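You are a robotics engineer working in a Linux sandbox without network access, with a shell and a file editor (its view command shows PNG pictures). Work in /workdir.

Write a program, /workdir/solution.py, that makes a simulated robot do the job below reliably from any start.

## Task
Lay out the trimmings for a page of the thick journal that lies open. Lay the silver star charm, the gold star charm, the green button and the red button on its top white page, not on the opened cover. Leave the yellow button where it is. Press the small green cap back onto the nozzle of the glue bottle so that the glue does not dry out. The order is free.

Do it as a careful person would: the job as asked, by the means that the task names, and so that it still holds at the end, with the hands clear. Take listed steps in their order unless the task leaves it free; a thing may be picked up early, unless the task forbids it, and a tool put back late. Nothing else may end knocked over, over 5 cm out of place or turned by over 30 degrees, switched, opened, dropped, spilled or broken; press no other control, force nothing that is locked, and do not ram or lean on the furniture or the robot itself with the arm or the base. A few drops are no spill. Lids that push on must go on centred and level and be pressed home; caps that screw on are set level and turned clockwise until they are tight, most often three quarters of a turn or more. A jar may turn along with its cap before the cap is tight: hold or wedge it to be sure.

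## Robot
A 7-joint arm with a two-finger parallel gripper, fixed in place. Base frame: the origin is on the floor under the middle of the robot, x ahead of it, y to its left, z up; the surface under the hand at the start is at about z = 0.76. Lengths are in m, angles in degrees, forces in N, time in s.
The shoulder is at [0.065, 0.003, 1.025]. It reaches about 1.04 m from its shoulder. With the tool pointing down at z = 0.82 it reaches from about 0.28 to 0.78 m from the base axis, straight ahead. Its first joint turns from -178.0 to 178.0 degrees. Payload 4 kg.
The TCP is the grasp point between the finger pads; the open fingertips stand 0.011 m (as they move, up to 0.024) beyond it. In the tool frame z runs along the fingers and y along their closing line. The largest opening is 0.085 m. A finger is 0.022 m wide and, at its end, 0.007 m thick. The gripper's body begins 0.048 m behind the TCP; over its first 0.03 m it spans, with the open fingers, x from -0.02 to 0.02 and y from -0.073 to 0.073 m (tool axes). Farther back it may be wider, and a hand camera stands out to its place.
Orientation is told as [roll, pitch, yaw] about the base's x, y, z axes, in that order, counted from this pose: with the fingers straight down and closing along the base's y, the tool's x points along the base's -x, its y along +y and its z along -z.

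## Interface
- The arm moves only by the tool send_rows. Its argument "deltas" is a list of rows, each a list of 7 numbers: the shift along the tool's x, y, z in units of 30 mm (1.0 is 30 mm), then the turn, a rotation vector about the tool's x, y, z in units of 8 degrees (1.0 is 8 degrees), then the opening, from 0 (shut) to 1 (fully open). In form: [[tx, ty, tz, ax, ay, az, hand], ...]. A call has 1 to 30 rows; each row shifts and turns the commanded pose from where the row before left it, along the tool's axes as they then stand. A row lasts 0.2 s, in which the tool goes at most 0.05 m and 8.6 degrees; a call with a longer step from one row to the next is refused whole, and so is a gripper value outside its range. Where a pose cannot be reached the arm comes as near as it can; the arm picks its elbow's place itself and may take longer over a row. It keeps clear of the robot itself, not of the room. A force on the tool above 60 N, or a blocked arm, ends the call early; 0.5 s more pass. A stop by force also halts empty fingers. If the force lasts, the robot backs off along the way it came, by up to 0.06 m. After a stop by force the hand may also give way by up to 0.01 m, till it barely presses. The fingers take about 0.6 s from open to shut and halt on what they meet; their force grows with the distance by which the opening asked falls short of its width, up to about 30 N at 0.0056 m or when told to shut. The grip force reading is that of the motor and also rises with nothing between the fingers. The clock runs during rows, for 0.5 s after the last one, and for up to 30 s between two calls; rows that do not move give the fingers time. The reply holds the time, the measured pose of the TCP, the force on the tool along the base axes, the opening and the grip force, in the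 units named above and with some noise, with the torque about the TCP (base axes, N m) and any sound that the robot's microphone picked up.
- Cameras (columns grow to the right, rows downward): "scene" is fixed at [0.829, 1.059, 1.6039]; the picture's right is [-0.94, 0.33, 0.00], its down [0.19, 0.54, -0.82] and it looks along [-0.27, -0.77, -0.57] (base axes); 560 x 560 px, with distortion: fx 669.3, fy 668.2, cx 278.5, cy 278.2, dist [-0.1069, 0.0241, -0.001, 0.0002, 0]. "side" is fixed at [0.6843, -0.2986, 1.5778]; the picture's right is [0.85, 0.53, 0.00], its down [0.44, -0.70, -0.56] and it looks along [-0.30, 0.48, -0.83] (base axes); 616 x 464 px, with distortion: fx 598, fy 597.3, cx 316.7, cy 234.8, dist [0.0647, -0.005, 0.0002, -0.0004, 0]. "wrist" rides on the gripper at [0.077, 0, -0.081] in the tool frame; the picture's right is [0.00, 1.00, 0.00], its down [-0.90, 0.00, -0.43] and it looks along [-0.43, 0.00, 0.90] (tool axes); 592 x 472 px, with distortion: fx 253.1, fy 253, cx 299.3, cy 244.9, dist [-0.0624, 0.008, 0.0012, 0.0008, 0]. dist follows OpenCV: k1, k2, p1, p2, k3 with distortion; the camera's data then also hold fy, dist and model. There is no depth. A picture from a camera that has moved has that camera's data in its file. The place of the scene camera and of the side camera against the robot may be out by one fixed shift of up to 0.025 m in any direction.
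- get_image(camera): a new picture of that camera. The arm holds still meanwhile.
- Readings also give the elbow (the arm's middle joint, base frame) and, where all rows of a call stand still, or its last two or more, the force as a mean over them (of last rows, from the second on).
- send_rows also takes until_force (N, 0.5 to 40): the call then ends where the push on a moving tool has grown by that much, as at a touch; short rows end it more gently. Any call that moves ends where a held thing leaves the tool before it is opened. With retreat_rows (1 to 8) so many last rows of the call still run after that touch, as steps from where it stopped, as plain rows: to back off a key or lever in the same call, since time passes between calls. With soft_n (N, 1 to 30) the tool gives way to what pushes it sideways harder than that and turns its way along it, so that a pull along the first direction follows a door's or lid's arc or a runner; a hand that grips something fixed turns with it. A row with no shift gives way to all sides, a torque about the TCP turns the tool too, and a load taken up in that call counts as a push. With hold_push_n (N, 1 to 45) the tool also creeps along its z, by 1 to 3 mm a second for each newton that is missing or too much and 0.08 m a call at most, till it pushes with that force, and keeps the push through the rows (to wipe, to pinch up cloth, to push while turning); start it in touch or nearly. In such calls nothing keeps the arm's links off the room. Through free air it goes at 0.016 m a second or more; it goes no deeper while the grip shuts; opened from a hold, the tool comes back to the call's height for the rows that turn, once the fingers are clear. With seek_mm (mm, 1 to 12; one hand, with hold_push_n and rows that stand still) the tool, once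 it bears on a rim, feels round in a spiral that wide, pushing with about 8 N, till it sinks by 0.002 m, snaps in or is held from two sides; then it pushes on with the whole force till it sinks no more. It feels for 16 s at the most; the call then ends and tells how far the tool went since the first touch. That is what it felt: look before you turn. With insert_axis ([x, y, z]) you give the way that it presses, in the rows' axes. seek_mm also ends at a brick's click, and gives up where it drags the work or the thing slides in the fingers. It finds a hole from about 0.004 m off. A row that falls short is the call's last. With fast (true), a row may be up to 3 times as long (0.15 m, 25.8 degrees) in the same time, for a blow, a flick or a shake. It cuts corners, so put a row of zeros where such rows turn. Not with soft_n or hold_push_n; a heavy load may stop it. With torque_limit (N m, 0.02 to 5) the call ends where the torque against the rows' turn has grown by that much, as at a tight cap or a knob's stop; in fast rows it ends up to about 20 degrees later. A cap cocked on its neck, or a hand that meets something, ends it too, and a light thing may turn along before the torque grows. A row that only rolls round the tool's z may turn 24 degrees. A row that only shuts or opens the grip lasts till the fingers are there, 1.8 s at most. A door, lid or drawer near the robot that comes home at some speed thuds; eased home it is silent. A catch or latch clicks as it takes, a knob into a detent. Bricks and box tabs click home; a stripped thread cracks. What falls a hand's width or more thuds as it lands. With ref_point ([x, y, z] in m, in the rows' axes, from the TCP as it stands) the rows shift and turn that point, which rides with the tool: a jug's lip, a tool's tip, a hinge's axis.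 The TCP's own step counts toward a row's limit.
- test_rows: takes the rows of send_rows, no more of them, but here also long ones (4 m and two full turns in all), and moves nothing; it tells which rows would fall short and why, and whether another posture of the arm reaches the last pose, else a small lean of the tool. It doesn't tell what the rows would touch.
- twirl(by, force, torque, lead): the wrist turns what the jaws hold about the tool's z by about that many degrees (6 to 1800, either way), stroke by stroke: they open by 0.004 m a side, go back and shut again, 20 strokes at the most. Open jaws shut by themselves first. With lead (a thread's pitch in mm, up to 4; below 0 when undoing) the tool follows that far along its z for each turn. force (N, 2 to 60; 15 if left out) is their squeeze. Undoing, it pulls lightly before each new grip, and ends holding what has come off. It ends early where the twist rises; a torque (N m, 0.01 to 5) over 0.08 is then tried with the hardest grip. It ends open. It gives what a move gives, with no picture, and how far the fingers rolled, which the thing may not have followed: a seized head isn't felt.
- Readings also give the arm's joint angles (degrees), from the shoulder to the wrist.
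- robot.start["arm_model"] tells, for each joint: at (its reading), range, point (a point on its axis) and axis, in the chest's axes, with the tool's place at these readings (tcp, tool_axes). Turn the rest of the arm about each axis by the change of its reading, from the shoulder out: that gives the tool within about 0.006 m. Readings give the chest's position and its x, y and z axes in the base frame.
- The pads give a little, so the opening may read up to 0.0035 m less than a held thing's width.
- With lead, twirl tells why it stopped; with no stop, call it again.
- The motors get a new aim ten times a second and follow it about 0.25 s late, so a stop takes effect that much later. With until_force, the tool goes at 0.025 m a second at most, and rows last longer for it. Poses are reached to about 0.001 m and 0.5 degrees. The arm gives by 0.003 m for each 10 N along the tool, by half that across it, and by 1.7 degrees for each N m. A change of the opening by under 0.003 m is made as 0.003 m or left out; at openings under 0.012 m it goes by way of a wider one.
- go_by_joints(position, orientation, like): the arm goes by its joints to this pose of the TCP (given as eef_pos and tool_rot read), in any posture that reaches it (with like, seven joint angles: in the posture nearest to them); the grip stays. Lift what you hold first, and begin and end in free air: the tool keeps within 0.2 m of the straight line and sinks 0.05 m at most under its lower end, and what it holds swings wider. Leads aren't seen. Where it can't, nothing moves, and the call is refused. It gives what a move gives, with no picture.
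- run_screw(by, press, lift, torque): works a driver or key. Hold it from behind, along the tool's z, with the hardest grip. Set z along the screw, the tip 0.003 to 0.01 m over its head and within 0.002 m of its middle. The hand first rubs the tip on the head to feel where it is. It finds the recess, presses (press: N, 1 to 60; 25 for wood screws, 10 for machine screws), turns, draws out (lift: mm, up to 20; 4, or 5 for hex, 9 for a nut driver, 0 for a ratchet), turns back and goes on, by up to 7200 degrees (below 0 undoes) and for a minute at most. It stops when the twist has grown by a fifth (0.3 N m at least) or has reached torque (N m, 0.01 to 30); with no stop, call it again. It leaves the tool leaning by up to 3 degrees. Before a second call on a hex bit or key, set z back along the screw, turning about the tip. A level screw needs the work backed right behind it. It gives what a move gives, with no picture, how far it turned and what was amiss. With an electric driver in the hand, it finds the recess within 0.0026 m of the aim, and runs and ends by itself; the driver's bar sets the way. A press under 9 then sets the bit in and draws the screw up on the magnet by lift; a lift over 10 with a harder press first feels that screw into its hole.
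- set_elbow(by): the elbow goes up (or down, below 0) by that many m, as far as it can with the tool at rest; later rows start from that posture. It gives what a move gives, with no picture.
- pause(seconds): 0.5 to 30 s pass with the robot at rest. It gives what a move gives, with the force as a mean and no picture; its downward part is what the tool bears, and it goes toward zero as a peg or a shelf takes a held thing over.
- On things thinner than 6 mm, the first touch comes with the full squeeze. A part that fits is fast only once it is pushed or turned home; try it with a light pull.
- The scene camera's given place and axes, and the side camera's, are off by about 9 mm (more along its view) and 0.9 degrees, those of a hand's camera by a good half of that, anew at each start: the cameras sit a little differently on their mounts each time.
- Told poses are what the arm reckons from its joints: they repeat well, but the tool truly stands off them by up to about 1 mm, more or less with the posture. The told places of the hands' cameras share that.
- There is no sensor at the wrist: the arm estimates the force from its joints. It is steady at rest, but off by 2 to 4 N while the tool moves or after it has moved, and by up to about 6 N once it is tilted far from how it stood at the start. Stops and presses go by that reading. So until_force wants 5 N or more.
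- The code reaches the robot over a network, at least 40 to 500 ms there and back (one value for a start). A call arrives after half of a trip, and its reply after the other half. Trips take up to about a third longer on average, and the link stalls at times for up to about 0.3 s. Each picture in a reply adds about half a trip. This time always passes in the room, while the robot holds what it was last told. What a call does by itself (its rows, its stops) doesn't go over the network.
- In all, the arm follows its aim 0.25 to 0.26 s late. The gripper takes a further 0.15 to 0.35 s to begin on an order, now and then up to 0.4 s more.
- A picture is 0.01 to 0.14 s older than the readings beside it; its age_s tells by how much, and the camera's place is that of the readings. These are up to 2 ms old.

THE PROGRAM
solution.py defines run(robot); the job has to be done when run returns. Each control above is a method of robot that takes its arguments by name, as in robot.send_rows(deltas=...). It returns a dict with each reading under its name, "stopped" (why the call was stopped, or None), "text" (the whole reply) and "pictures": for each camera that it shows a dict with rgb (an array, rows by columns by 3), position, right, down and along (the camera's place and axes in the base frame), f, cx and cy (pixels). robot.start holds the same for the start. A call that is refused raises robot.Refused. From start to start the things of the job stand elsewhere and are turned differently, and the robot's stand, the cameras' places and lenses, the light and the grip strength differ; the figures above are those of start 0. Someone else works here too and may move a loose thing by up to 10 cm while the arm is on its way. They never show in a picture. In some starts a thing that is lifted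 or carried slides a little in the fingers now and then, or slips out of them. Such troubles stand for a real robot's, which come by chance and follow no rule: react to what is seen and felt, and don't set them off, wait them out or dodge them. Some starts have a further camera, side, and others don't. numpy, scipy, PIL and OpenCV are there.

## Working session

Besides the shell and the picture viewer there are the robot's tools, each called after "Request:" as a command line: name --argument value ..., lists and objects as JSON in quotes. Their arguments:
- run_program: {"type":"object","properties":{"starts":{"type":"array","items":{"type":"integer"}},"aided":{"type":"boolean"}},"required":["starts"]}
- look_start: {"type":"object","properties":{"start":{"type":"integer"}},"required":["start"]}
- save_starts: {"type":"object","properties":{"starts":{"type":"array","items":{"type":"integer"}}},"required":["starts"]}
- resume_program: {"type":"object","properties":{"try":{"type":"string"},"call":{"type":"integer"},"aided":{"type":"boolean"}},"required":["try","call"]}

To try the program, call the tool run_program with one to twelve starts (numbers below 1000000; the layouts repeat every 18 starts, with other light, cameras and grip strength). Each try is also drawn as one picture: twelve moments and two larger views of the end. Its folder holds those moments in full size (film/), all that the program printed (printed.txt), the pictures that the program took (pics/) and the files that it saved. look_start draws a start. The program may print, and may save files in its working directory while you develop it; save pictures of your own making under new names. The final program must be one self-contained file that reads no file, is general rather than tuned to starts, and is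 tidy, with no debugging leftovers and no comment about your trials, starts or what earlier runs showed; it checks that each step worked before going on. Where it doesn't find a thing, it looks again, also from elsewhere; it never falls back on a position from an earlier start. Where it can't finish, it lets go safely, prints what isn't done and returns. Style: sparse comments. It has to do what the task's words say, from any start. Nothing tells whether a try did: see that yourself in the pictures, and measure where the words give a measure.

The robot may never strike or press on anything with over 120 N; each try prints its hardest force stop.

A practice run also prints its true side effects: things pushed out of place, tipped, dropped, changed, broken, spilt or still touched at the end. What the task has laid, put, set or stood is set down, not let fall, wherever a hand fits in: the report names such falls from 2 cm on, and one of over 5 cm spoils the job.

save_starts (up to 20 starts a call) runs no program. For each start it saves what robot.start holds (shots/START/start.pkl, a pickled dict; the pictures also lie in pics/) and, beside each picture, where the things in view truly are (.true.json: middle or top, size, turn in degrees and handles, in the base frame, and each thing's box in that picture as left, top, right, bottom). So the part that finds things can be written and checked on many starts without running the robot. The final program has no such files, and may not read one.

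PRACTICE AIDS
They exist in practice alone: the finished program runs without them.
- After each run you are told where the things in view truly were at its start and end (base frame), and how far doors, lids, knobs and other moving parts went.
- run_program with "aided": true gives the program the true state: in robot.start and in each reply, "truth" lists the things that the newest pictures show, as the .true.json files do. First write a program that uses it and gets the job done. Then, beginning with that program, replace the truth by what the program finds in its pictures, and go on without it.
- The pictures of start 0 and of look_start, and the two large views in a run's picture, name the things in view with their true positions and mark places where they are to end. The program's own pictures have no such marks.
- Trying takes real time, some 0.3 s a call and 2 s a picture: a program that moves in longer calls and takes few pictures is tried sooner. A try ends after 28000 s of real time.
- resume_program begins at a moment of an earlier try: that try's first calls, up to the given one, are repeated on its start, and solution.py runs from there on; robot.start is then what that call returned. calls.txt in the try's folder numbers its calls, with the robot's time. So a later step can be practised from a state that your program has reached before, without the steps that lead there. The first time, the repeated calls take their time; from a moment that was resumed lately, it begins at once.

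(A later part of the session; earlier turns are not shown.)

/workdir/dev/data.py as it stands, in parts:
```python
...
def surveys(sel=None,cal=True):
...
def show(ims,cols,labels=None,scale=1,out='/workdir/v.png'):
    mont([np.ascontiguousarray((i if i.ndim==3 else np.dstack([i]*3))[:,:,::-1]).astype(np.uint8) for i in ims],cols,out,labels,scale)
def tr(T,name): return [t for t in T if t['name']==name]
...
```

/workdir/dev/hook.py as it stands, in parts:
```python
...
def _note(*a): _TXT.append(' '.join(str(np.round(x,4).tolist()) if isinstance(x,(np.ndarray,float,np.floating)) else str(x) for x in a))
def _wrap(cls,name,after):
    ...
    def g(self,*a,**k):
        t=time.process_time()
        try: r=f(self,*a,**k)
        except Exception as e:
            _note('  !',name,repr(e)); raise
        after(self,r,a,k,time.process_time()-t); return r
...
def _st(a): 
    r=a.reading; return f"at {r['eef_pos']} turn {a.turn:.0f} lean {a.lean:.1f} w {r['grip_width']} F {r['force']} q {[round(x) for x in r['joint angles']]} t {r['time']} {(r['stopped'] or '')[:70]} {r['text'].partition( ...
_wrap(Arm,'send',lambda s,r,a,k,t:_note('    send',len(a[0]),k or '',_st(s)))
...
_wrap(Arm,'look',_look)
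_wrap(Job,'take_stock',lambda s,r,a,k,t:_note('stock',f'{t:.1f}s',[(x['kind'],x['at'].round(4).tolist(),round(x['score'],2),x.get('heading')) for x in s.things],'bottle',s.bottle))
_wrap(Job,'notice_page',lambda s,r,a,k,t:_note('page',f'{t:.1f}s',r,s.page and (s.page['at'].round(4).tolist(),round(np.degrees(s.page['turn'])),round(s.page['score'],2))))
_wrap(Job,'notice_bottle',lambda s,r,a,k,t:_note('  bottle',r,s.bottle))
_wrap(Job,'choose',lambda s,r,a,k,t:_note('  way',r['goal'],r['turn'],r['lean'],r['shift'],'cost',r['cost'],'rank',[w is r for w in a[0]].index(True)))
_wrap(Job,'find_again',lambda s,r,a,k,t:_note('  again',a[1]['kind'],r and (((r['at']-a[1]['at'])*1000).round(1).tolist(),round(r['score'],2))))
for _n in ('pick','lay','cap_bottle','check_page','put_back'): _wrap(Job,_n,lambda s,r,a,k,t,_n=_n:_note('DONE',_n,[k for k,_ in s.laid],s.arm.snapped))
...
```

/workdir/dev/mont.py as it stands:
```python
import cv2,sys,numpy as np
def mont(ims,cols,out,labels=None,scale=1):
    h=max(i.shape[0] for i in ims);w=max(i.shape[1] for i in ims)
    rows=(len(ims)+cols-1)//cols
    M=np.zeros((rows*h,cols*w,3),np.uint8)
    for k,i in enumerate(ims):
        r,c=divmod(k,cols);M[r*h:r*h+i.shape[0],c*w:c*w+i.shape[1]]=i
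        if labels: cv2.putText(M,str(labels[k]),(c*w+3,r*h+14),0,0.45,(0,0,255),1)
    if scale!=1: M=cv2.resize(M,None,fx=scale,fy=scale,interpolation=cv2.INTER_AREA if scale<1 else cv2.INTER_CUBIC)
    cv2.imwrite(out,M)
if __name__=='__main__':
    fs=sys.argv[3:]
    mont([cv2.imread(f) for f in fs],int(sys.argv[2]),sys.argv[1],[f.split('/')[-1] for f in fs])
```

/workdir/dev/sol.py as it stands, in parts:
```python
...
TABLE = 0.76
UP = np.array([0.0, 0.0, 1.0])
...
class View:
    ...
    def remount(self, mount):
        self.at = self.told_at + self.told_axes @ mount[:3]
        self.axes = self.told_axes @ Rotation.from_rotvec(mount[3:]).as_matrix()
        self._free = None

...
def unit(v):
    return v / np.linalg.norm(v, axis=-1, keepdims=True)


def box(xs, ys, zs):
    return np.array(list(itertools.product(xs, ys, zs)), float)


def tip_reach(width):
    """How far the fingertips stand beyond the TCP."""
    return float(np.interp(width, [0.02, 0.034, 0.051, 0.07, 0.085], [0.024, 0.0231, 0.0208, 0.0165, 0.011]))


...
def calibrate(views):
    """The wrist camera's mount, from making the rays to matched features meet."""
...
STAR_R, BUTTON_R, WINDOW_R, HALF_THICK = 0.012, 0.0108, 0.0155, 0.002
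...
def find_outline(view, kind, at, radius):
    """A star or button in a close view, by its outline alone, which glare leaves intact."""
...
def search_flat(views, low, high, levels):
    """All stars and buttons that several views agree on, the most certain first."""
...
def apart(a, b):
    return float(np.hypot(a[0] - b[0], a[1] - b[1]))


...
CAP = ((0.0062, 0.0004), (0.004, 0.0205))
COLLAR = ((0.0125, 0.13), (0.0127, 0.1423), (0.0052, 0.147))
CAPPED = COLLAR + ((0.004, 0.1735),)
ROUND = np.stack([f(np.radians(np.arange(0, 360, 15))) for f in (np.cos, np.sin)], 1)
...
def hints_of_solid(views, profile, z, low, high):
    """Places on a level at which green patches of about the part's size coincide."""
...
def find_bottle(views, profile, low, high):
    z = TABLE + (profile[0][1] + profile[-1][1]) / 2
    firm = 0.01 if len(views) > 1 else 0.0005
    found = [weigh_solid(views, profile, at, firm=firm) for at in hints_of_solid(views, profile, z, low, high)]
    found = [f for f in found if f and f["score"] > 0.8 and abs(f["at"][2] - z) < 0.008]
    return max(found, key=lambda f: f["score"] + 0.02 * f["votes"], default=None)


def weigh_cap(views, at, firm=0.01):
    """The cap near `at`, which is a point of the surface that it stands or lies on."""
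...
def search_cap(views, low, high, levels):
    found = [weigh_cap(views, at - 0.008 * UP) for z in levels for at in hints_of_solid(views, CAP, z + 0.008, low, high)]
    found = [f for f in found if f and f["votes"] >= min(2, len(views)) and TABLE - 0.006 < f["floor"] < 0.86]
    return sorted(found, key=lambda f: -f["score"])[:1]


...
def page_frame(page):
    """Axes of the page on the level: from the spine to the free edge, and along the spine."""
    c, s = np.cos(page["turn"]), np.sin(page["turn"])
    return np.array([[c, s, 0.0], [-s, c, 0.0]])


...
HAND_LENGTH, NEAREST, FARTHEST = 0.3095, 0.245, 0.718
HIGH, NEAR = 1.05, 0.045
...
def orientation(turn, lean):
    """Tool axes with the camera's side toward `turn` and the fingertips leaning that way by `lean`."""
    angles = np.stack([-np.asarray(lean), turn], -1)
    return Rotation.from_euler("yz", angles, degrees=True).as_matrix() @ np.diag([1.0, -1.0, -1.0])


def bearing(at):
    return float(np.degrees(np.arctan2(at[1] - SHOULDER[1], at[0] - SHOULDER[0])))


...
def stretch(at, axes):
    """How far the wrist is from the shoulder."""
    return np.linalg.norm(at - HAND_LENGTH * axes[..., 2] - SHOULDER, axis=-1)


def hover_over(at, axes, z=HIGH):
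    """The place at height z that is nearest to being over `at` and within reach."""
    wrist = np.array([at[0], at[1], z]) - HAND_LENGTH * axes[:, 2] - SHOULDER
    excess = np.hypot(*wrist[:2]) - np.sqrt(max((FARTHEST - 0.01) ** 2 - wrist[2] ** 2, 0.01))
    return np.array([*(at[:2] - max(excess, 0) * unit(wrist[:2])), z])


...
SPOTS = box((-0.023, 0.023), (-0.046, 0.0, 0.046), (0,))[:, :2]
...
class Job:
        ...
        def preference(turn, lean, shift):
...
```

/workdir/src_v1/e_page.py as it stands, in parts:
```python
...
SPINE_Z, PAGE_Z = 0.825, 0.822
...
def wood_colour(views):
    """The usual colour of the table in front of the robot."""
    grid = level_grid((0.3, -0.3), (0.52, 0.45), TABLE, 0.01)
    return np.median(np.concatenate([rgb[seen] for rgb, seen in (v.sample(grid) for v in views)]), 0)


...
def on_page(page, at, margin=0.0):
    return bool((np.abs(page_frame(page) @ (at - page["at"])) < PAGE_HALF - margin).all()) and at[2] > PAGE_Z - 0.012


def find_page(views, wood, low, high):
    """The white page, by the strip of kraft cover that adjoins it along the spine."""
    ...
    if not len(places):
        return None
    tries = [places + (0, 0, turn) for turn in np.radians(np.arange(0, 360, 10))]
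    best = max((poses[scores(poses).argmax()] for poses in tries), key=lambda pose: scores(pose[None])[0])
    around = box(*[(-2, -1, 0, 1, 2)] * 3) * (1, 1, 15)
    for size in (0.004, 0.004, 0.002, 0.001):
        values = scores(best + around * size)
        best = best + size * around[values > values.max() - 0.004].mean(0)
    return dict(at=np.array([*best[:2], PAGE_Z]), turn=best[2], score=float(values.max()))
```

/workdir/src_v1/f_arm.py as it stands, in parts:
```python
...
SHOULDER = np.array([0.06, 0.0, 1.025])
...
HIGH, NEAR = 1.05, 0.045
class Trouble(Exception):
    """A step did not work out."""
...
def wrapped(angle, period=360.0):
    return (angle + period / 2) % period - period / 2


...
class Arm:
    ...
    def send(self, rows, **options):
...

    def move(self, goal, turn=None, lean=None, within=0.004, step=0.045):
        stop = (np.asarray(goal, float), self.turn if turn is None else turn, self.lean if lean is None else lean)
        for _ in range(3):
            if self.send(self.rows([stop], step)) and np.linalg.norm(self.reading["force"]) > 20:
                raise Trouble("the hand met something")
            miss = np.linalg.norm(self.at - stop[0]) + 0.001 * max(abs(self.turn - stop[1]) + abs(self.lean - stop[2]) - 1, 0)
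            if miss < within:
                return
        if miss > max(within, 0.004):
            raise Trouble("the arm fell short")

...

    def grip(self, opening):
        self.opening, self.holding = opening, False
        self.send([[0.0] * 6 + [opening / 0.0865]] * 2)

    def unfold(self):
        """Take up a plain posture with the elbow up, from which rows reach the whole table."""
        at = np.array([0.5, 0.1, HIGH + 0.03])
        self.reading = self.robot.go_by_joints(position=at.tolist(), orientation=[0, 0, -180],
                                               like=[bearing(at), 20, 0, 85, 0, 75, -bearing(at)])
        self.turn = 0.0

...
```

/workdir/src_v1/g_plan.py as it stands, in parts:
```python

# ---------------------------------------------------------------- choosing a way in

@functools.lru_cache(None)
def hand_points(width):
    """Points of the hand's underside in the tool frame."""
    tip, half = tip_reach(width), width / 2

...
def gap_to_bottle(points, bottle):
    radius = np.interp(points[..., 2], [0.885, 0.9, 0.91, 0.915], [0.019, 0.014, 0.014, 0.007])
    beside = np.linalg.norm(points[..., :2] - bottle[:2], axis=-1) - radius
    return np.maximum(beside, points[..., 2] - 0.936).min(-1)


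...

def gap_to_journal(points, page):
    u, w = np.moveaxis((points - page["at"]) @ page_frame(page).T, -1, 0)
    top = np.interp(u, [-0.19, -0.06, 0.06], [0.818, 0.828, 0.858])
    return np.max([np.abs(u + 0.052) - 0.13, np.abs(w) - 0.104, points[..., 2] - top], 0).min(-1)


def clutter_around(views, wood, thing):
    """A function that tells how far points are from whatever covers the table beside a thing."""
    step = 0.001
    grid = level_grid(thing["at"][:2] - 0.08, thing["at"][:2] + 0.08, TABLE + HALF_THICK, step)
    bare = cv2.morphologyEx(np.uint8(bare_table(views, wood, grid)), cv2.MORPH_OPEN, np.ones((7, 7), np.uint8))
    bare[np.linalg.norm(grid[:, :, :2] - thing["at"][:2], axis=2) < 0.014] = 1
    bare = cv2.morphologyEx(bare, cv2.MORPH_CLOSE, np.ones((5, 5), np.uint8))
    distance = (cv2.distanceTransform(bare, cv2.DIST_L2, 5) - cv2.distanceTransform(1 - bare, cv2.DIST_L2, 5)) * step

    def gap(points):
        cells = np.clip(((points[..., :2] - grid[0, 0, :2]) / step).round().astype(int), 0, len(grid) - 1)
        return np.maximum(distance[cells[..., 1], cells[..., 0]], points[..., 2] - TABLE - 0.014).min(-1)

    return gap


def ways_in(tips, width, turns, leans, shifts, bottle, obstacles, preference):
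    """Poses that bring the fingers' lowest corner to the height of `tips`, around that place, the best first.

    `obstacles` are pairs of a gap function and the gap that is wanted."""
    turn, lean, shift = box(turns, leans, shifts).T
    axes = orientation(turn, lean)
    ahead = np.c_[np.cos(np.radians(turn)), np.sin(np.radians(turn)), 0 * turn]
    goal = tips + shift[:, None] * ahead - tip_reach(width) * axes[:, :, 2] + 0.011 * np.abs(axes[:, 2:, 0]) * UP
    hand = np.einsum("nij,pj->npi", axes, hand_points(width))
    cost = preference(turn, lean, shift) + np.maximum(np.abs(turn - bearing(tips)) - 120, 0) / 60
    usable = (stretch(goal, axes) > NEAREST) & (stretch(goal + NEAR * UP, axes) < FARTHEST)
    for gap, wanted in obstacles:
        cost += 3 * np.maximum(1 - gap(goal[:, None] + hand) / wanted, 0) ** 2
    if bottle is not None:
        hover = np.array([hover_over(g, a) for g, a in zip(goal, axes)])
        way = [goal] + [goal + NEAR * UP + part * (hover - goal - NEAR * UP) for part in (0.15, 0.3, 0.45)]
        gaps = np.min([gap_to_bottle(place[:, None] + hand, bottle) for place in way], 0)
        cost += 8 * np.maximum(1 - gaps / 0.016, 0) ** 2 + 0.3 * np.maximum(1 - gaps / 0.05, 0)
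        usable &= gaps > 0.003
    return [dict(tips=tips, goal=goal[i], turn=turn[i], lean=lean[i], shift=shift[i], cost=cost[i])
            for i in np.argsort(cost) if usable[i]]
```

```bash
cd /workdir && python - <<'E'
import re
p='src/g_plan.py'; s=open(p).read()
a=s.index('def gap_to_journal'); b=s.index('def clutter_around')
s=s[:a]+'''def journal_under(points, page):
    """The journal's greatest height under points, and how far outside its outline they are."""
    u, w = np.moveaxis((points - page["at"]) @ page_frame(page).T, -1, 0)
    top = np.interp(u, [-0.19, -0.06, 0.06], [0.818, 0.828, 0.858 if page["raised"] else 0.828])
    return top, np.maximum(np.abs(u + 0.052) - 0.13, np.abs(w) - 0.104)


def gap_to_journal(points, page):
    top, outside = journal_under(points, page)
    return np.maximum(outside, points[..., 2] - top).min(-1)


def floor_normal(thing, page):
    """Straight up, except on the opened cover, which slopes away from the spine."""
    across = page_frame(page)[0]
    on_cover = thing["floor"] > TABLE + 0.025 and across @ (thing["at"] - page["at"]) < -0.07
    return unit(UP - 0.15 * on_cover * across)


'''+s[b:]
a=s.index('def ways_in')
s=s[:a]+'''def ways_in(tips, width, turns, leans, shifts, bottle, obstacles, preference, aside=0.0):
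    """Poses that bring the fingers' lowest corner to the height of `tips`, around that place, the best first.

    `obstacles` are pairs of a gap function and the gap that is wanted. With `aside` the hand stands that far
    along its closing line, and has room for a stroke further on."""
    turn, lean, shift = box(turns, leans, shifts).T
    axes = orientation(turn, lean)
    ahead = np.c_[np.cos(np.radians(turn)), np.sin(np.radians(turn)), 0 * turn]
    goal = tips + shift[:, None] * ahead + aside * axes[:, :, 1] - tip_reach(width) * axes[:, :, 2]
    goal += 0.011 * np.abs(axes[:, 2:, 0]) * UP
    swept = [hand_points(width) + (0, np.sign(aside) * y, 0) for y in np.linspace(0, STROKE, 3 if aside else 1)]
    hand = np.einsum("nij,pj->npi", axes, np.concatenate(swept))
    cost = preference(turn, lean, shift) + np.maximum(np.abs(turn - bearing(tips)) - 120, 0) / 60
    usable = (stretch(goal, axes) > NEAREST) & (stretch(goal + NEAR * UP, axes) < FARTHEST)
    for gap, wanted in obstacles:
        cost += 3 * np.maximum(1 - gap(goal[:, None] + hand) / wanted, 0) ** 2
    gaps = np.ones(len(goal))
    if bottle is not None and apart(bottle, tips) < 0.25:
        hover = np.array([hover_over(g, a) for g, a in zip(goal, axes)])
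        way = [goal] + [goal + NEAR * UP + part * (hover - goal - NEAR * UP) for part in (0.15, 0.3, 0.45)]
        gaps = np.min([gap_to_bottle(place[:, None] + hand, bottle) for place in way], 0)
        cost += 8 * np.maximum(1 - gaps / 0.016, 0) ** 2 + 0.3 * np.maximum(1 - gaps / 0.05, 0)
    return [dict(tips=tips, goal=goal[i], turn=turn[i], lean=lean[i], width=width, aside=aside, gap=gaps[i], cost=cost[i])
            for i in np.argsort(cost) if usable[i] and gaps[i] > 0.003]


def path_through(poses, width, page, bottle):
    """Stops along straight legs through poses of (x, y, turn, lean), just clear of what is beneath; and a cost."""
    legs = [np.linspace(a, b, int(np.linalg.norm((b - a) * (1, 1, 0.002, 0.002)) / 0.012) + 2) for a, b in zip(poses, poses[1:])]
    path, corners = np.concatenate(legs), np.cumsum([len(leg) for leg in legs]) - 1
    along = np.r_[0, np.cumsum(np.linalg.norm(np.diff(path, axis=0) * (1, 1, 0.001, 0.001), axis=1))]
    axes, places = orientation(path[:, 2], path[:, 3]), path[:, :3] * (1, 1, 0)
    hand = places[:, None] + np.einsum("nij,pj->npi", axes, hand_points(width))
    tips = hand[:, :, 2].min(1)
    top, outside = journal_under(hand, page)
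    z = (np.where(outside < 0.015, top + 0.012, TABLE + 0.035) - hand[:, :, 2]).max(1)
    gaps = gap_to_bottle(hand + z[:, None, None] * UP, bottle)
    z = np.where(gaps < np.minimum(0.025, gaps[0] - 0.002 + 0.15 * along), TABLE + 0.2 - tips, z)
    z = (z - 1.6 * np.abs(along[:, None] - along)).max(1)
    places[:, 2] = z
    reach = stretch(places, axes)
    top, outside = journal_under(places, page)
    fall = z + tips - np.where(outside < -0.01, top, TABLE)
    lengths = np.hypot(np.diff(along), np.diff(z))
    cost = lengths @ (1 + 5 * (fall[1:] > 0.045)) + 10 * (reach.min() < NEAREST or reach.max() > FARTHEST)
    bends = cv2.approxPolyDP(np.float32(np.c_[np.arange(len(z)) * 0.012, z]), 0.003, False)[:, 0, 0] / 0.012
    return [(places[i], *path[i, 2:]) for i in np.unique(np.r_[0, corners, bends.round()].astype(int))], cost


def low_path(start, end, width, page, bottle):
    """The way to carry a thing on which it has least far to fall."""
    paths = [[start, end]]
    for centre, radius in ((start, 0.07), (end, 0.17), (bottle, 0.15)):
        for place in centre[:2] + radius * ROUND[::2]:
            if apart(start, place) + apart(place, end) < apart(start, end) + 0.2:
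                paths += [[start, np.r_[place, angles[2:]], end] for angles in (start, end)]
    return min((path_through(poses, width, page, bottle) for poses in paths), key=lambda found: found[1])[0]
'''
s=s.replace('''# ---------------------------------------------------------------- choosing a way in

''','''# ---------------------------------------------------------------- choosing a way

STROKE = 0.03


''')
open(p,'w').write(s)
E
cat > dev/t_path.py <<'E'
from data import *
import time
ims=[]
for s,d,V,T in surveys([18,19,20,23,25,30,33,35]):
    p=tr(T,"journal's first page")[0]; page=dict(at=np.array([*p['top'][:2],0.822]),turn=np.radians(p['yaw']),raised=True)
    b=np.array(tr(T,'glue bottle')[0]['centre'])
    im=np.full((500,400,3),255,np.uint8); px=lambda q:(int((q[0]-0.2)*550),int((0.55-q[1])*550))
    F=S.page_frame(page); cv2.polylines(im,[np.array([px(page['at']+np.array(c)@F) for c in((-.182,-.104),(.078,-.104),(.078,.104),(-.182,.104))])],1,(150,100,0))
    cv2.polylines(im,[np.array([px(page['at']+np.array(c)@F) for c in((-.056,-.086),(.056,-.086),(.056,.086),(-.056,.086))])],1,(0,0,0)); cv2.circle(im,px(b),10,(0,150,0),-1)
    for k,t in enumerate([t for t in T if t['name'] in('star charm','button')][:4]):
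        at=np.array(t['centre']); at[2]=0.76
        w=S.ways_in(at,0.029,S.bearing(at)+np.arange(-150,151,6),(-4,0,4),(-0.003,0,0.003,0.006),b,[],lambda t,l,s:abs(l)/10+abs(s)*50+abs(t-S.bearing(at))/900)
        if not w: print(s,'no way',at); continue
        w=w[0]; spot=page['at']+S.SPOTS[k]@F
        e=S.ways_in(spot,0.029,S.bearing(spot)+np.arange(-150,151,10),np.arange(0,25,3),(0,),b,[],lambda t,l,s:abs(t-w['turn'])/400+l/10)[0]
        t0=time.time(); st=S.low_path(np.r_[w['goal'][:2],w['turn'],w['lean']],np.r_[e['goal'][:2],e['turn'],e['lean']],0.022,page,b)
        print(s,f"gap {w['gap']:.3f} {time.time()-t0:.2f}s",[(round(x[0][2],3),round(x[1])) for x in st])
        for a_,b_ in zip(st,st[1:]): cv2.line(im,px(a_[0]),px(b_[0]),(255,0,0) if max(a_[0][2],b_[0][2])>0.83 else (0,0,255),1); cv2.circle(im,px(b_[0]),2,(0,0,0))
        page['raised']=False
    ims.append(im)
show(ims,4)
E
cd dev && python t_path.py | sed 's/np.float64//g' | cut -c1-200
```

```text
18 gap 1.000 0.25s [((0.819), 5), ((0.82), 6), ((0.838), 6), ((0.838), 6), ((0.892), 6), ((0.895), 6), ((0.879), 6)]
18 gap 1.000 0.17s [((0.819), -1), ((0.819), 3), ((0.819), 3), ((0.827), 3), ((0.863), 3), ((0.864), 3)]
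18 gap 1.000 0.27s [((0.819), 39), ((0.819), 39), ((0.819), 39), ((0.828), 39), ((0.864), 39), ((0.864), 39)]
18 gap 1.000 0.25s [((0.819), 34), ((0.819), 38), ((0.819), 38), ((0.828), 38), ((0.864), 38), ((0.864), 38)]
19 gap 0.075 0.35s [((0.819), 46), ((0.819), 46), ((0.819), 46), ((0.826), 46), ((0.864), 47), ((0.867), 47), ((0.877), 48)]
19 gap 1.000 0.21s [((0.819), -3), ((0.819), -7), ((0.854), -8), ((0.855), -8), ((0.864), -8)]
19 gap 0.016 0.12s [((0.835), 32), ((0.862), 33), ((0.862), 36), ((0.864), 36)]
19 gap 0.051 0.29s [((0.819), 23), ((0.821), 18), ((0.821), 18), ((0.853), 18), ((0.865), 18), ((0.866), 18)]
20 gap 1.000 0.29s [((0.819), -24), ((0.82), -22), ((0.894), -22), ((0.894), -21), ((0.879), -21)]
20 gap 0.105 0.26s [((0.819), -15), ((0.819), -15), ((0.819), -15), ((0.827), -15), ((0.863), -15), ((0.864), -15)]
20 gap 1.000 0.34s [((0.819), -37), ((0.82), -38), ((0.82), -38), ((0.827), -38), ((0.863), -38), ((0.865), -38)]
20 gap 0.008 0.33s [((0.946), 139), ((0.984), 139), ((0.984), 139), ((0.852), 139), ((0.852), 139), ((0.819), 139), ((0.819), 138), ((0.826), 138), ((0.864), 138), ((0.864), 138)]
23 gap 1.000 0.14s [((0.819), 16), ((0.819), 16), ((0.819), 16), ((0.825), 17), ((0.861), 17), ((0.878), 18)]
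23 no way [0.474 0.432 0.76 ]
23 gap 1.000 0.17s [((0.819), 3), ((0.819), 3), ((0.819), 3), ((0.826), 3), ((0.863), 3), ((0.864), 3)]
23 gap 0.079 0.29s [((0.891), 57), ((0.984), 57), ((0.984), 57), ((0.984), 56), ((0.869), 56), ((0.859), 56), ((0.864), 55)]
25 gap 0.010 0.14s [((0.82), 52), ((0.82), 52), ((0.819), 53), ((0.828), 53), ((0.865), 53), ((0.878), 55)]
25 gap 1.000 0.27s [((0.819), -11), ((0.82), -4), ((0.82), -4), ((0.826), -4), ((0.863), -4), ((0.865), -4)]
25 gap 1.000 0.28s [((0.819), -28), ((0.82), -14), ((0.826), -13), ((0.864), -12), ((0.866), -3)]
25 gap 1.000 0.17s [((0.819), -8), ((0.819), -8), ((0.827), -8), ((0.864), -8), ((0.864), -8)]
30 gap 0.118 0.11s [((0.819), 6), ((0.822), 6), ((0.859), 6), ((0.861), 6), ((0.864), 8), ((0.878), 10)]
30 gap 1.000 0.27s [((0.819), -32), ((0.819), -36), ((0.819), -36), ((0.828), -36), ((0.864), -36), ((0.864), -36)]
30 gap 0.008 0.20s [((0.819), 11), ((0.819), 9), ((0.825), 9), ((0.862), 9), ((0.864), 6)]
30 gap 0.030 0.18s [((0.819), -18), ((0.819), -22), ((0.819), -22), ((0.828), -22), ((0.864), -22), ((0.864), -22)]
33 gap 0.148 0.23s [((0.819), -11), ((0.819), -11), ((0.819), -5), ((0.822), -4), ((0.86), -3), ((0.879), 11)]
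33 gap 0.050 0.13s [((0.819), 2), ((0.819), 2), ((0.819), 2), ((0.827), 2), ((0.863), 2), ((0.865), 2)]
33 gap 1.000 0.21s [((0.819), -20), ((0.819), -20), ((0.819), -19), ((0.854), -19), ((0.864), -18)]
33 gap 0.085 0.20s [((0.819), -3), ((0.819), -3), ((0.858), -3), ((0.861), -3), ((0.866), -6)]
35 gap 0.121 0.14s [((0.819), 28), ((0.819), 28), ((0.82), 28), ((0.894), 29), ((0.894), 30), ((0.878), 30)]
35 gap 1.000 0.23s [((0.819), -35), ((0.819), -40), ((0.819), -40), ((0.828), -40), ((0.864), -40), ((0.864), -40)]
35 gap 0.097 0.10s [((0.819), 7), ((0.819), 7), ((0.826), 8), ((0.864), 8), ((0.864), 9)]
35 gap 0.098 0.18s [((0.819), 42), ((0.819), 44), ((0.826), 44), ((0.826), 44), ((0.864), 44), ((0.864), 44)]
```

View /workdir/v.png

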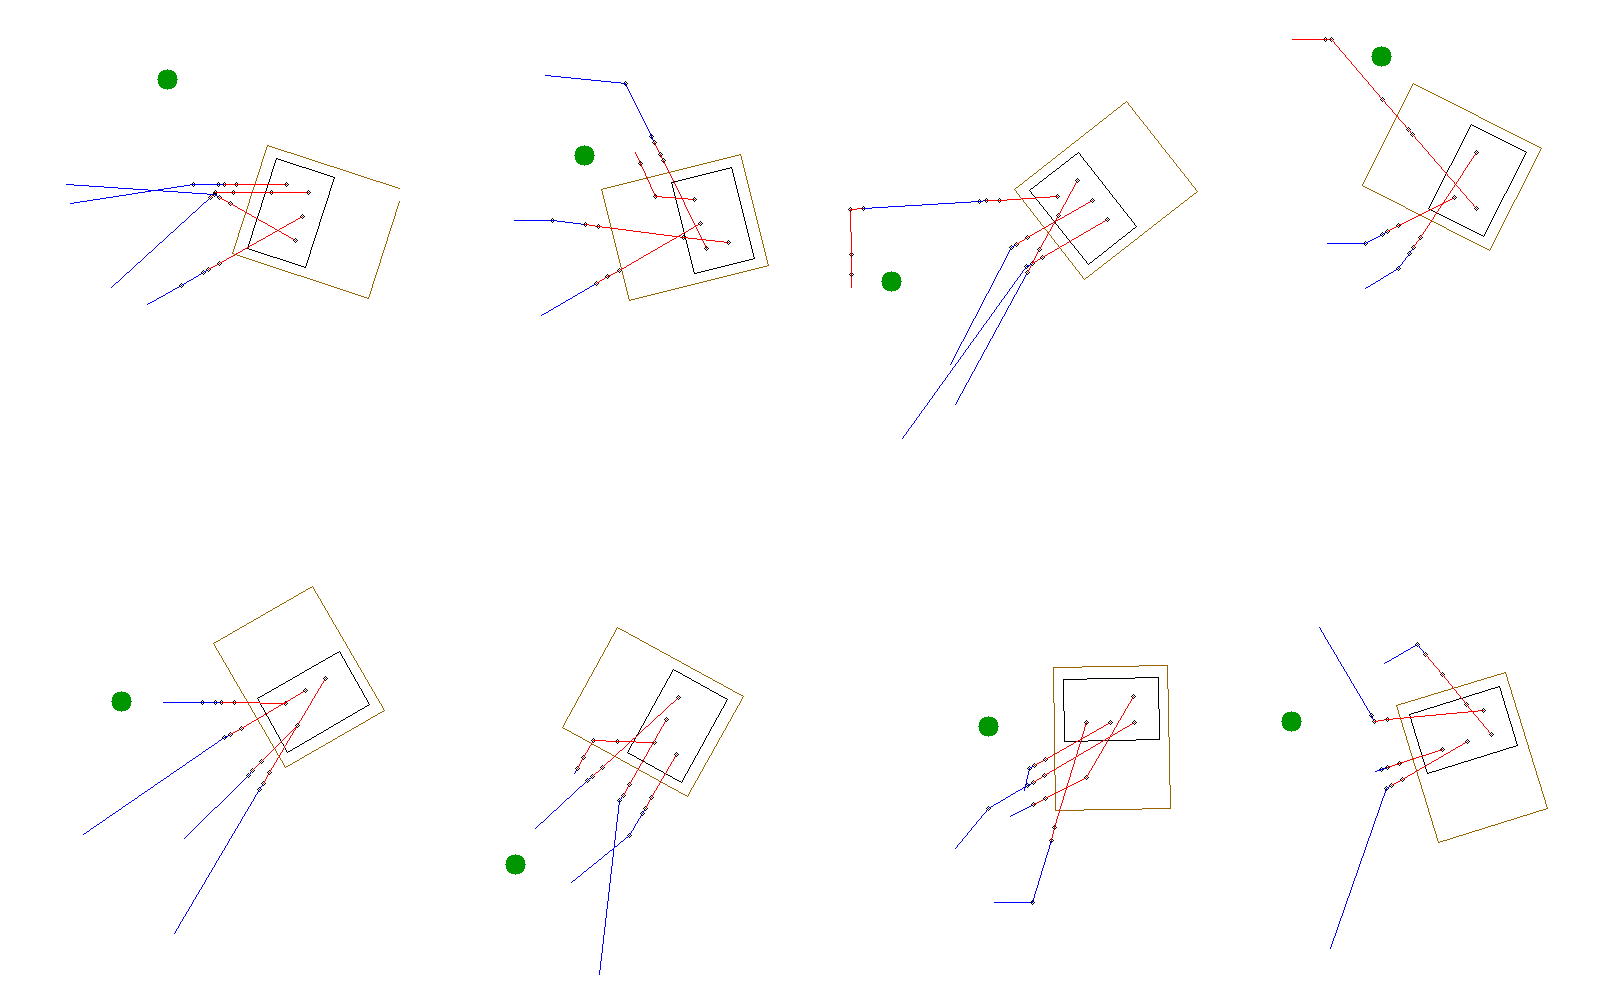

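```bash
cd /workdir && python - <<'E'
p='src/g_plan.py'; s=open(p).read()
a=s.index('def low_path')
s=s[:a]+'''def low_path(start, end, width, page, bottle):
    """The way to carry a thing on which it has least far to fall."""
    rings = [centre[:2] + radius * ROUND[::2] for centre, radius in ((start, 0.07), (bottle, 0.15), (end, 0.17))]
    found = []
    for detours in ([[]] + [[place] for ring in rings for place in ring], itertools.product(*rings[:2])):
        for places in detours:
            length = np.linalg.norm(np.diff([start[:2], *places, end[:2]], axis=0), axis=1).sum()
            for angles in (start[2:], end[2:]) if length < apart(start, end) + 0.25 else ():
                found.append(path_through([start, *(np.r_[place, angles] for place in places), end], width, page, bottle))
        stops, cost = min(found, key=lambda path: path[1])
        if cost < apart(start, end) + 0.9 or apart(end, bottle) < 0.05:
            break
    return stops
'''
open(p,'w').write(s)
E
cd dev && python t_path.py | sed 's/np.float64//g' | cut -c1-200 | grep "^2[03] "
```

```text
20 gap 1.000 0.29s [((0.819), -24), ((0.82), -22), ((0.894), -22), ((0.894), -21), ((0.879), -21)]
20 gap 0.105 0.26s [((0.819), -15), ((0.819), -15), ((0.819), -15), ((0.827), -15), ((0.863), -15), ((0.864), -15)]
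20 gap 1.000 0.36s [((0.819), -37), ((0.82), -38), ((0.82), -38), ((0.827), -38), ((0.863), -38), ((0.865), -38)]
20 gap 0.008 1.63s [((0.946), 139), ((0.984), 139), ((0.984), 139), ((0.852), 139), ((0.852), 139), ((0.819), 139), ((0.819), 138), ((0.826), 138), ((0.864), 138), ((0.864), 138)]
23 gap 1.000 0.18s [((0.819), 16), ((0.819), 16), ((0.819), 16), ((0.825), 17), ((0.861), 17), ((0.878), 18)]
23 no way [0.474 0.432 0.76 ]
23 gap 1.000 0.22s [((0.819), 3), ((0.819), 3), ((0.819), 3), ((0.826), 3), ((0.863), 3), ((0.864), 3)]
23 gap 0.079 1.73s [((0.819), 57), ((0.819), 55), ((0.819), 55), ((0.819), 55), ((0.854), 55), ((0.864), 55), ((0.864), 55)]
```

```bash
cd /workdir && python - <<'E'
p='src/g_plan.py'; s=open(p).read()
s=s.replace('''    z = np.where(gaps < np.minimum(0.025, gaps[0] - 0.002 + 0.15 * along), TABLE + 0.2 - tips, z)
''','''    # Less room than usual will do near an end that lies close beside the bottle.
    wanted = [gaps[i] - 0.002 + 0.15 * np.abs(along - along[i]) for i in (0, -1) if gaps[i] > 0.003]
    z = np.where(gaps < np.min(wanted + [np.full_like(z, 0.025)], 0), TABLE + 0.2 - tips, z)
''')
s=s.replace("if bottle is not None and apart(bottle, tips) < 0.25:","if apart(bottle, tips) < 0.25:")
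s=s.replace("width=width, aside=aside, gap=gaps[i], cost=cost[i])","width=width, aside=aside, cost=cost[i])")
open(p,'w').write(s)

p='src/f_arm.py'; s=open(p).read()
a=s.index('    def move(self'); b=s.index('    def grip(')
s=s[:a]+'''    def follow(self, stops, step):
        if self.send(self.rows(stops, step)) and np.linalg.norm(self.reading["force"]) > 20:
            raise Trouble("the hand met something")

    def move(self, goal, turn=None, lean=None, within=0.004, step=0.045):
        stop = (np.asarray(goal, float), self.turn if turn is None else turn, self.lean if lean is None else lean)
        for _ in range(3):
            self.follow([stop], step)
            miss = np.linalg.norm(self.at - stop[0]) + 0.001 * max(abs(self.turn - stop[1]) + abs(self.lean - stop[2]) - 1, 0)
            if miss < within:
                return
        if miss > max(within, 0.004):
            raise Trouble("the arm fell short")

    def feel_down(self, goal, beyond, step=0.004):
        """Sink toward `goal` until something is touched; returns how far above it that was, or None."""
        for _ in range(3):
            before = self.at[2]
            if not self.send(self.rows([(goal - beyond * UP, self.turn, self.lean)], step), until_force=6):
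                return None
            if self.at[2] < goal[2] + 0.003 or before - self.at[2] < 0.001:
                break
        return self.at[2] - goal[2]

'''+s[b:]
open(p,'w').write(s)

p='src/e_page.py'; s=open(p).read()
s=s.replace("turn=best[2], score=float(values.max()))","turn=best[2], score=float(values.max()), raised=True)")
open(p,'w').write(s)
E
cat > src/h_scene.py <<'E'


# ---------------------------------------------------------------- what is where

AREA = np.array([0.2, -0.6]), np.array([0.95, 0.7])
NOWHERE = np.array([9.0, 9.0, 0.0])
LEVELS = (TABLE, TABLE + 0.015, 0.8, PAGE_Z)
SURVEY = ((0.5, 0.3, -90, 0), (0.48, 0.05, -90, 0), (0.48, -0.2, -90, 0), (0.42, -0.2, 0, 0), (0.44, -0.3, 90, 0),
          (0.48, -0.05, 90, 0), (0.48, 0.2, 90, 0), (0.42, 0.42, 90, 0), (0.38, 0.36, 0, 20), (0.38, 0.1, 0, 20),
          (0.66, 0.15, 0, 25))


class Scene:
    """The places of the things, kept up to date by looking with the hand's camera."""

    def __init__(self, arm):
        self.arm, self.views, self.things = arm, [], []
        self.wood = self.page = None
        self.bottle, self.capped = NOWHERE, False

    def look(self):
        view = self.arm.look()
        self.views = self.views[-30:] + [view]
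        return view

    def look_from(self, place, turn, lean, z=HIGH):
        self.arm.move(hover_over(place, orientation(turn, lean), z), turn, lean, within=0.02)
        return self.look()

    def survey(self, levels, shift=(0, 0), z=HIGH):
        views = [self.look_from(np.add((x, y), shift), turn, lean, z) for x, y, turn, lean in SURVEY]
        if self.wood is None:
            mount = calibrate(views)
            if mount is None:
                raise Trouble("the camera could not be calibrated")
            self.arm.mount, self.wood = mount, wood_colour(views)
            for view in self.views:
                view.remount(mount)
        self.notice_page(views, *AREA)
        self.take_stock(views, *AREA, levels)

    def look_around(self, at, levels=LEVELS, radius=0.17):
        place = SHOULDER[:2] + unit(at[:2] - SHOULDER[:2]) * max(apart(at, SHOULDER), 0.3)
        side = 1 if self.arm.turn > bearing(at) else -1
        views = [self.look_from(place, bearing(at) + turn * side, lean) for turn, lean in ((100, 5), (0, 20), (-100, 5))]
        if apart(self.page["at"], at) < 0.2:
            self.notice_page(views)
        self.take_stock(views, np.maximum(at[:2] - radius, AREA[0]), np.minimum(at[:2] + radius, AREA[1]), levels)
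        return views

    def notice_page(self, views, low=None, high=None):
        """Update the page's place if it is seen; tells whether it has moved."""
        before = self.page
        if low is None:
            low, high = before["at"][:2] - 0.11, before["at"][:2] + 0.11
        page = find_page(views, self.wood, low, high)
        if page is None or page["score"] < 0.8:
            return False
        moved = before is None or apart(before["at"], page["at"]) > 0.02
        self.page = dict(page, raised=moved or before["raised"])
        return moved

    def notice_bottle(self, views):
        """Update the bottle's place; tells whether it was seen."""
        found = find_bottle(views, CAPPED if self.capped else COLLAR, *AREA)
        if found:
            self.bottle = found["at"]
        return bool(found)

    def take_stock(self, views, low, high, levels):
        """Replace what is known of a region by what the views show."""
        found = search_flat(views, low, high, levels)
        if not self.capped:
            found += search_cap(views, low, high, levels)
        self.notice_bottle(views)

        def stale(thing):
            inside = (low <= thing["at"][:2]).all() and (thing["at"][:2] <= high).all()
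            searched = min(abs(thing["floor"] - z) for z in levels) < 0.016
            return inside and searched or any(apart(thing["at"], f["at"]) < 0.012 for f in found)

        self.things = [t for t in self.things if not stale(t)] + found
        for thing in found:
            if thing["floor"] < TABLE + 0.006:
                thing["at"][2] += TABLE - thing["floor"]
                thing["floor"] = TABLE

    def forget(self, thing):
        self.things = [t for t in self.things if t is not thing]

    def neighbours(self, at, but=None):
        return [(functools.partial(gap_to_thing, thing=t), 0.004) for t in self.things
                if t is not but and apart(t["at"], at) < 0.1]

    def find_again(self, thing, radius):
        """The thing in a new picture, on the level that it is known to be on."""
        view, at = self.arm.look(), thing["at"]
        if thing["kind"] != "cap":
            found = find_outline(view, thing["kind"], at, radius)
            return found if found["score"] > 0.45 else None
        hints = hints_of_solid([view], CAP, at[2], at[:2] - radius, at[:2] + radius)
        found = [weigh_cap([view], np.array([*hint[:2], thing["floor"]]), 0.0003) for hint in hints]
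        return max(filter(None, found), key=lambda f: f["score"], default=None)
E
rm src/h_job.py
cat > src/i_job.py <<'E'


# ---------------------------------------------------------------- the job

WANTED = ("star", "star", "green button", "red button")
SPOTS = box((-0.023, 0.023), (-0.046, 0.0, 0.046), (0,))[:, :2]
CAP_SEAT, NOZZLE_TIP = TABLE + 0.1535, TABLE + 0.17
AROUND_FLAT, AROUND_CAP = 0.029, 0.022


def turns_at(at, step=6):
    return bearing(at) + np.arange(-150, 151, step)


class Job:
    def __init__(self, robot):
        self.arm = Arm(robot)
        self.scene = Scene(self.arm)
        self.laid, self.missed, self.taken = [], [], None

    def spot_place(self, spot):
        return self.scene.page["at"] + spot @ page_frame(self.scene.page)

    def is_laid(self, thing):
        return any(kind == thing["kind"] and apart(self.spot_place(spot), thing["at"]) < 0.02
                   for kind, spot in self.laid) and on_page(self.scene.page, thing["at"], 0.016)

    def loose(self, kind):
        things = [t for t in self.scene.things if t["kind"] == kind and not self.is_laid(t)]
        return max(things, key=lambda t: t["score"] + 0.2 * (t["floor"] == TABLE), default=None)

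    def missing(self):
        kinds = list(WANTED)
        for kind, _ in self.laid:
            kinds.remove(kind)
        return kinds

    # ---- getting about

    def choose(self, ways, from_above=True):
        """The best way that the robot confirms it can go."""
        for way in sorted(ways, key=lambda w: w["cost"])[:12]:
            angles = way["turn"], way["lean"]
            stops = [hover_over(way["goal"], orientation(*angles))] * from_above + [way["goal"] + NEAR * UP, way["goal"]]
            rows = self.arm.rows([(stop, *angles) for stop in stops], 0.1, 30)
            if "every row is in reach" in self.arm.robot.test_rows(deltas=rows)["text"]:
                return way
        raise Trouble("no way to reach it")

    def rise(self):
        arm = self.arm
        if arm.at[2] < HIGH - 0.05:
            if arm.at[2] < 0.9:
                arm.move(arm.at + NEAR * UP, within=0.02, step=0.02)
            arm.move(hover_over(arm.at, arm.axes), within=0.03)

    def carry(self, way):
        """Take what is held to just above the way's goal."""
        arm = self.arm
        stops = low_path(np.r_[arm.at[:2], arm.turn, arm.lean], np.r_[way["goal"][:2], way["turn"], way["lean"]],
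                         round(arm.width, 3), self.scene.page, self.scene.bottle)
        arm.follow(stops, 0.03)
        if np.linalg.norm(arm.at - stops[-1][0]) > 0.01:
            raise Trouble("the arm fell short")

    # ---- picking up

    def way_to_grasp(self, thing):
        scene, at = self.scene, thing["at"]
        obstacles = scene.neighbours(at, thing)
        if thing["floor"] == TABLE:
            obstacles.append((clutter_around(scene.views, scene.wood, thing), 0.004))
        if thing["floor"] < TABLE + 0.025:
            obstacles.append((functools.partial(gap_to_journal, page=scene.page), 0.008))

        def ways(tips, width, leans, preference, aside=0.0):
            def cost(turn, lean, shift):
                repeats = sum(np.abs(wrapped(turn - t, 180)) < 20 for place, t in self.missed if apart(place, at) < 0.02)
                return preference(turn, lean, shift) + np.abs(turn - self.arm.turn) / 900 + (shift / 0.0095) ** 2 + repeats

            return ways_in(tips, width, turns_at(at), leans, np.arange(-2, 3) * 0.003, scene.bottle, obstacles, cost, aside)

        def for_cap(turn, lean, shift):
            over_nozzle = np.array([*scene.bottle[:2], NOZZLE_TIP + 0.04])
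            axes = orientation(np.full_like(lean, bearing(over_nozzle)), lean)
            return np.abs(lean) / 40 + 100 * (stretch(over_nozzle - 0.03 * axes[:, :, 2] + 0.012 * UP, axes) > FARTHEST)

        def for_flat(turn, lean, shift):
            along, across, _ = (floor_normal(thing, scene.page) @ orientation(turn, lean)).T
            cost = ((0.011 * np.abs(along) - shift * along + 0.025 * np.abs(across)) / 0.0013) ** 2 + np.abs(along)
            if thing["kind"] == "star":
                cost += (wrapped(turn + 90 - thing["turn"], 36) / 12) ** 2 + (np.abs(shift) > 0.004)
            return cost

        floor = np.array([*at[:2], thing["floor"]])
        if thing["kind"] == "cap":
            return self.choose(ways(floor + 0.005 * UP, AROUND_CAP, np.arange(-12, 25, 6), for_cap))
        found = ways(floor, AROUND_FLAT, np.arange(-12, 13, 4), for_flat)
        if apart(at, scene.bottle) < 0.085:
            for width, side in itertools.product((0.06, 0.085), (-1, 1)):
                found += ways(floor, width, (-4, 0, 4), lambda *way: 2 + for_flat(*way), side * (width - AROUND_FLAT) / 2)
        return self.choose(found)

    def approach(self, thing):
        """Come to just above a thing; returns the way in, aimed by a close look."""
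        arm, scene = self.arm, self.scene
        for _ in range(3):
            way, bottle = self.way_to_grasp(thing), scene.bottle
            scene.notice_bottle([scene.look_from(way["goal"], way["turn"], way["lean"])])
            if apart(bottle, scene.bottle) < 0.003:
                break
        arm.opening = way["width"]
        arm.move(way["goal"] + NEAR * UP, within=0.002)
        seen = scene.find_again(thing, 0.008)
        if seen is None:
            raise Trouble("it is not where it was")
        way["goal"] = way["goal"] + (seen["at"] - thing["at"]) * (1, 1, 0)
        thing["at"] = np.array([*seen["at"][:2], thing["at"][2]])
        return way

    def reach_down(self, thing, way):
        """Bring the open fingers down beside a thing."""
        arm = self.arm
        if thing["kind"] == "cap":
            arm.move(way["goal"] + 0.022 * UP, within=0.0006, step=0.02)
            down = arm.feel_down(way["goal"], 0) is None
        else:
            # Off the table the height is less sure, and a raised page gives way.
            above, below = (0.0025, 0.006) if thing["floor"] == TABLE else (0.007, 0.04)
            arm.move(way["goal"] + (above + 0.0065) * UP, within=0.0006, step=0.02)
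            touch = arm.feel_down(way["goal"], below)
            down = touch is not None and touch < above
        if not down:
            self.missed.append((thing["at"], way["turn"]))
            raise Trouble("the fingers did not get down beside it")

    def rake(self, thing, way):
        """Draw a thing away from the bottle with one finger."""
        arm = self.arm
        toward = np.sign(way["aside"]) * arm.axes[:, 1] * (1, 1, 0)
        arm.move(arm.at + 0.0004 * UP + STROKE * toward, step=0.004)
        thing["at"] = thing["at"] + (STROKE - 0.004) * toward
        arm.move(arm.at - 0.003 * toward + 0.002 * UP)
        self.rise()
        self.scene.look_around(thing["at"], LEVELS[:1], 0.06)

    def pick(self, thing):
        arm, kind = self.arm, thing["kind"]
        way = self.approach(thing)
        self.reach_down(thing, way)
        if way["aside"]:
            self.rake(thing, way)
            return False
        arm.grip(0)
        self.scene.forget(thing)
        if not (0.007 < arm.width < 0.015 if kind == "cap" else 0.016 < arm.width < 0.025):
            arm.grip(way["width"])
            self.missed.append((thing["at"], way["turn"]))
            raise Trouble("it was not caught")
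        arm.holding = True
        self.taken = dict(way, goal=arm.at, kind=kind, held=(thing["at"] - arm.at) @ arm.axes)
        return True

    # ---- laying

    def put_back(self):
        """Set what is held down where it was taken."""
        self.carry(self.taken)
        self.arm.feel_down(self.taken["goal"], 0.005)
        self.arm.grip(self.taken["width"])

    def way_to_page(self):
        others = [t["at"] for t in self.scene.things] + [self.spot_place(spot) for _, spot in self.laid]
        free = [s for s in SPOTS if all(apart(self.spot_place(s), at) > 0.032 for at in others)]
        if not free:
            raise Trouble("no room on the page")
        at = min(map(self.spot_place, free), key=lambda place: apart(place, SHOULDER))

        def preference(turn, lean, _):
            return np.abs(turn - self.arm.turn) / 400 + np.abs(turn - bearing(at)) / 600 + lean / 10

        return self.choose(ways_in(at, AROUND_FLAT, turns_at(at, 10), np.arange(0, 25, 3), (0,), self.scene.bottle,
                                   self.scene.neighbours(at), preference), False)

    def lay(self):
        arm, scene, kind = self.arm, self.scene, self.taken["kind"]
        for _ in range(2):
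            way, page = self.way_to_page(), scene.page
            self.carry(way)
            if not scene.notice_page([arm.look()]):
                scene.page = page
                break
        touch = arm.feel_down(way["goal"], 0.01, 0.002 if scene.page["raised"] else 0.004)
        if touch is None:
            raise Trouble("the page was not felt")
        scene.page["raised"] &= touch > 0.005
        arm.grip(AROUND_FLAT)
        arm.move(way["goal"] + NEAR * UP, step=0.02)
        seen = scene.find_again(dict(kind=kind, at=way["tips"] + (touch + HALF_THICK) * UP), 0.012)
        self.rise()
        scene.notice_page([scene.look()])
        if seen is None or not on_page(scene.page, seen["at"], 0.016):
            raise Trouble("it is not seen on the page")
        self.laid.append((kind, page_frame(scene.page) @ (seen["at"] - scene.page["at"])))

    def check_page(self):
        """Keep as laid only what is seen on the page."""
        views = self.scene.look_around(self.scene.page["at"], LEVELS[-1:], 0.11)

        def seen(kind, spot):
            at = self.spot_place(spot) + 0.003 * UP
            return any(find_outline(view, kind, at, 0.008)["score"] > 0.3 for view in views)

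        self.laid = [laid for laid in self.laid if seen(*laid)]

    # ---- the cap

    def over_nozzle(self, turn, height):
        """Where the TCP is when the held cap's rim is on the bottle's axis at that height."""
        axes = orientation(turn, self.taken["lean"])
        return np.array([*self.scene.bottle[:2], height + 0.0105]) - axes @ self.taken["held"]

    def press(self, most):
        """Push straight down in small steps until the cap snaps home, then take the load off."""
        arm, touch, pushed = self.arm, self.arm.at, np.zeros(3)
        rest = arm.reading["force"][2]
        while not arm.snapped and arm.reading["force"][2] - rest < most and touch[2] - arm.at[2] < 0.006 \
                and pushed[2] > -0.06:
            step = 0.6 * (touch - arm.at) * (1, 1, 0) - 0.002 * UP
            pushed += step
            arm.send(arm.rows([(arm.at + step, arm.turn, arm.lean)]))
        if pushed.any():
            arm.send(arm.rows([(arm.at - pushed + (arm.at - touch), arm.turn, arm.lean)], 0.005))

    def cap_is_on(self):
        """Look at the nozzle from close above, with the fingers open."""
        arm, bottle = self.arm, self.scene.bottle
        arm.move(arm.at + 0.04 * UP, step=0.02)
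        arm.grip(0.0865)
        return find_bottle([arm.look()], CAPPED, bottle[:2] - 0.02, bottle[:2] + 0.02) is not None

    def cap_bottle(self):
        arm, scene = self.arm, self.scene
        for _ in range(3):
            before, turn = scene.bottle, bearing(scene.bottle)
            self.carry(dict(goal=self.over_nozzle(turn, NOZZLE_TIP), turn=turn, lean=self.taken["lean"]))
            if not scene.notice_bottle([arm.look()]):
                raise Trouble("the bottle is not in sight")
            if apart(before, scene.bottle) < 0.01:
                break
        arm.move(self.over_nozzle(turn, NOZZLE_TIP + 0.006), within=0.0006, step=0.02)
        arm.snapped = False
        touch = arm.feel_down(self.over_nozzle(turn, CAP_SEAT), 0.012)
        if touch is None or touch > 0.008:
            raise Trouble("it did not go over the nozzle")
        self.press(26)
        arm.grip(0.026)
        scene.capped = self.cap_is_on()
        if not scene.capped:
            raise Trouble("it is not seen on the nozzle")
        if not arm.snapped:
            print("no snap")
        self.rise()

    # ---- the whole

    def seek(self, kind):
        """The thing of that kind that is still to be moved, looking for it again if need be."""
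        if self.loose(kind) is None:
            self.scene.survey(LEVELS, (0.04, 0.06), HIGH - 0.03)
        if self.loose(kind) is None:
            raise Trouble(f"no {kind} was found")
        return self.loose(kind)

    def attempt(self, kind):
        thing = self.seek(kind)
        try:
            if self.pick(thing):
                self.cap_bottle() if kind == "cap" else self.lay()
        except Trouble as trouble:
            print(f"{kind}: {trouble}")
            if self.arm.holding:
                self.put_back()
            where = self.arm.at
            self.rise()
            self.arm.opening = 0.0865
            self.scene.look_around(where)


def run(robot):
    job = Job(robot)
    job.arm.unfold()
    job.scene.survey(LEVELS[:1])
    for _ in range(12):
        if not job.missing():
            job.check_page()
            if not job.missing():
                break
        job.attempt(job.missing()[0])
    for _ in range(4):
        if not job.scene.capped:
            job.attempt("cap")
    job.arm.move([0.45, 0.1, HIGH], 0, 0, within=0.02)
E
python - <<'E'
p='/workdir/dev/hook.py'; s=open(p).read()
s=s.replace("_wrap(Job,'take_stock'","_wrap(Scene,'take_stock'").replace("_wrap(Job,'notice_page'","_wrap(Scene,'notice_page'").replace("_wrap(Job,'notice_bottle'","_wrap(Scene,'notice_bottle'")
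s=s.replace("r['lean'],r['shift'],'cost',r['cost'],'rank',[w is r for w in a[0]].index(True)))","r['lean'],r['aside'],'cost',r['cost'],'rank',sum(w['cost']<r['cost'] for w in a[0])))")
s=s.replace("_wrap(Job,'find_again',lambda s,r,a,k,t:_note('  again',a[1]['kind'],r and (((r['at']-a[1]['at'])*1000)","_wrap(Scene,'find_again',lambda s,r,a,k,t:_note('  again',a[0]['kind'],r and (((r['at']-a[0]['at'])*1000)")
s=s.replace("""        except Exception as e:
            _note('  !',name,repr(e)); raise""","""        except Exception as e:
            _note('  !',name,repr(e),_st(self) if name=='send' else ''); raise""")
s=s.replace("r['text'].partition('heard')[2][:30]}","r['text'].partition('heard')[2].split(chr(10))[0][:30]}").replace("(r['stopped'] or '')[:70]","(r['stopped'] or '')[:34]")
open(p,'w').write(s)
E
./mk.sh hook
```

```text
1236 solution.py
```

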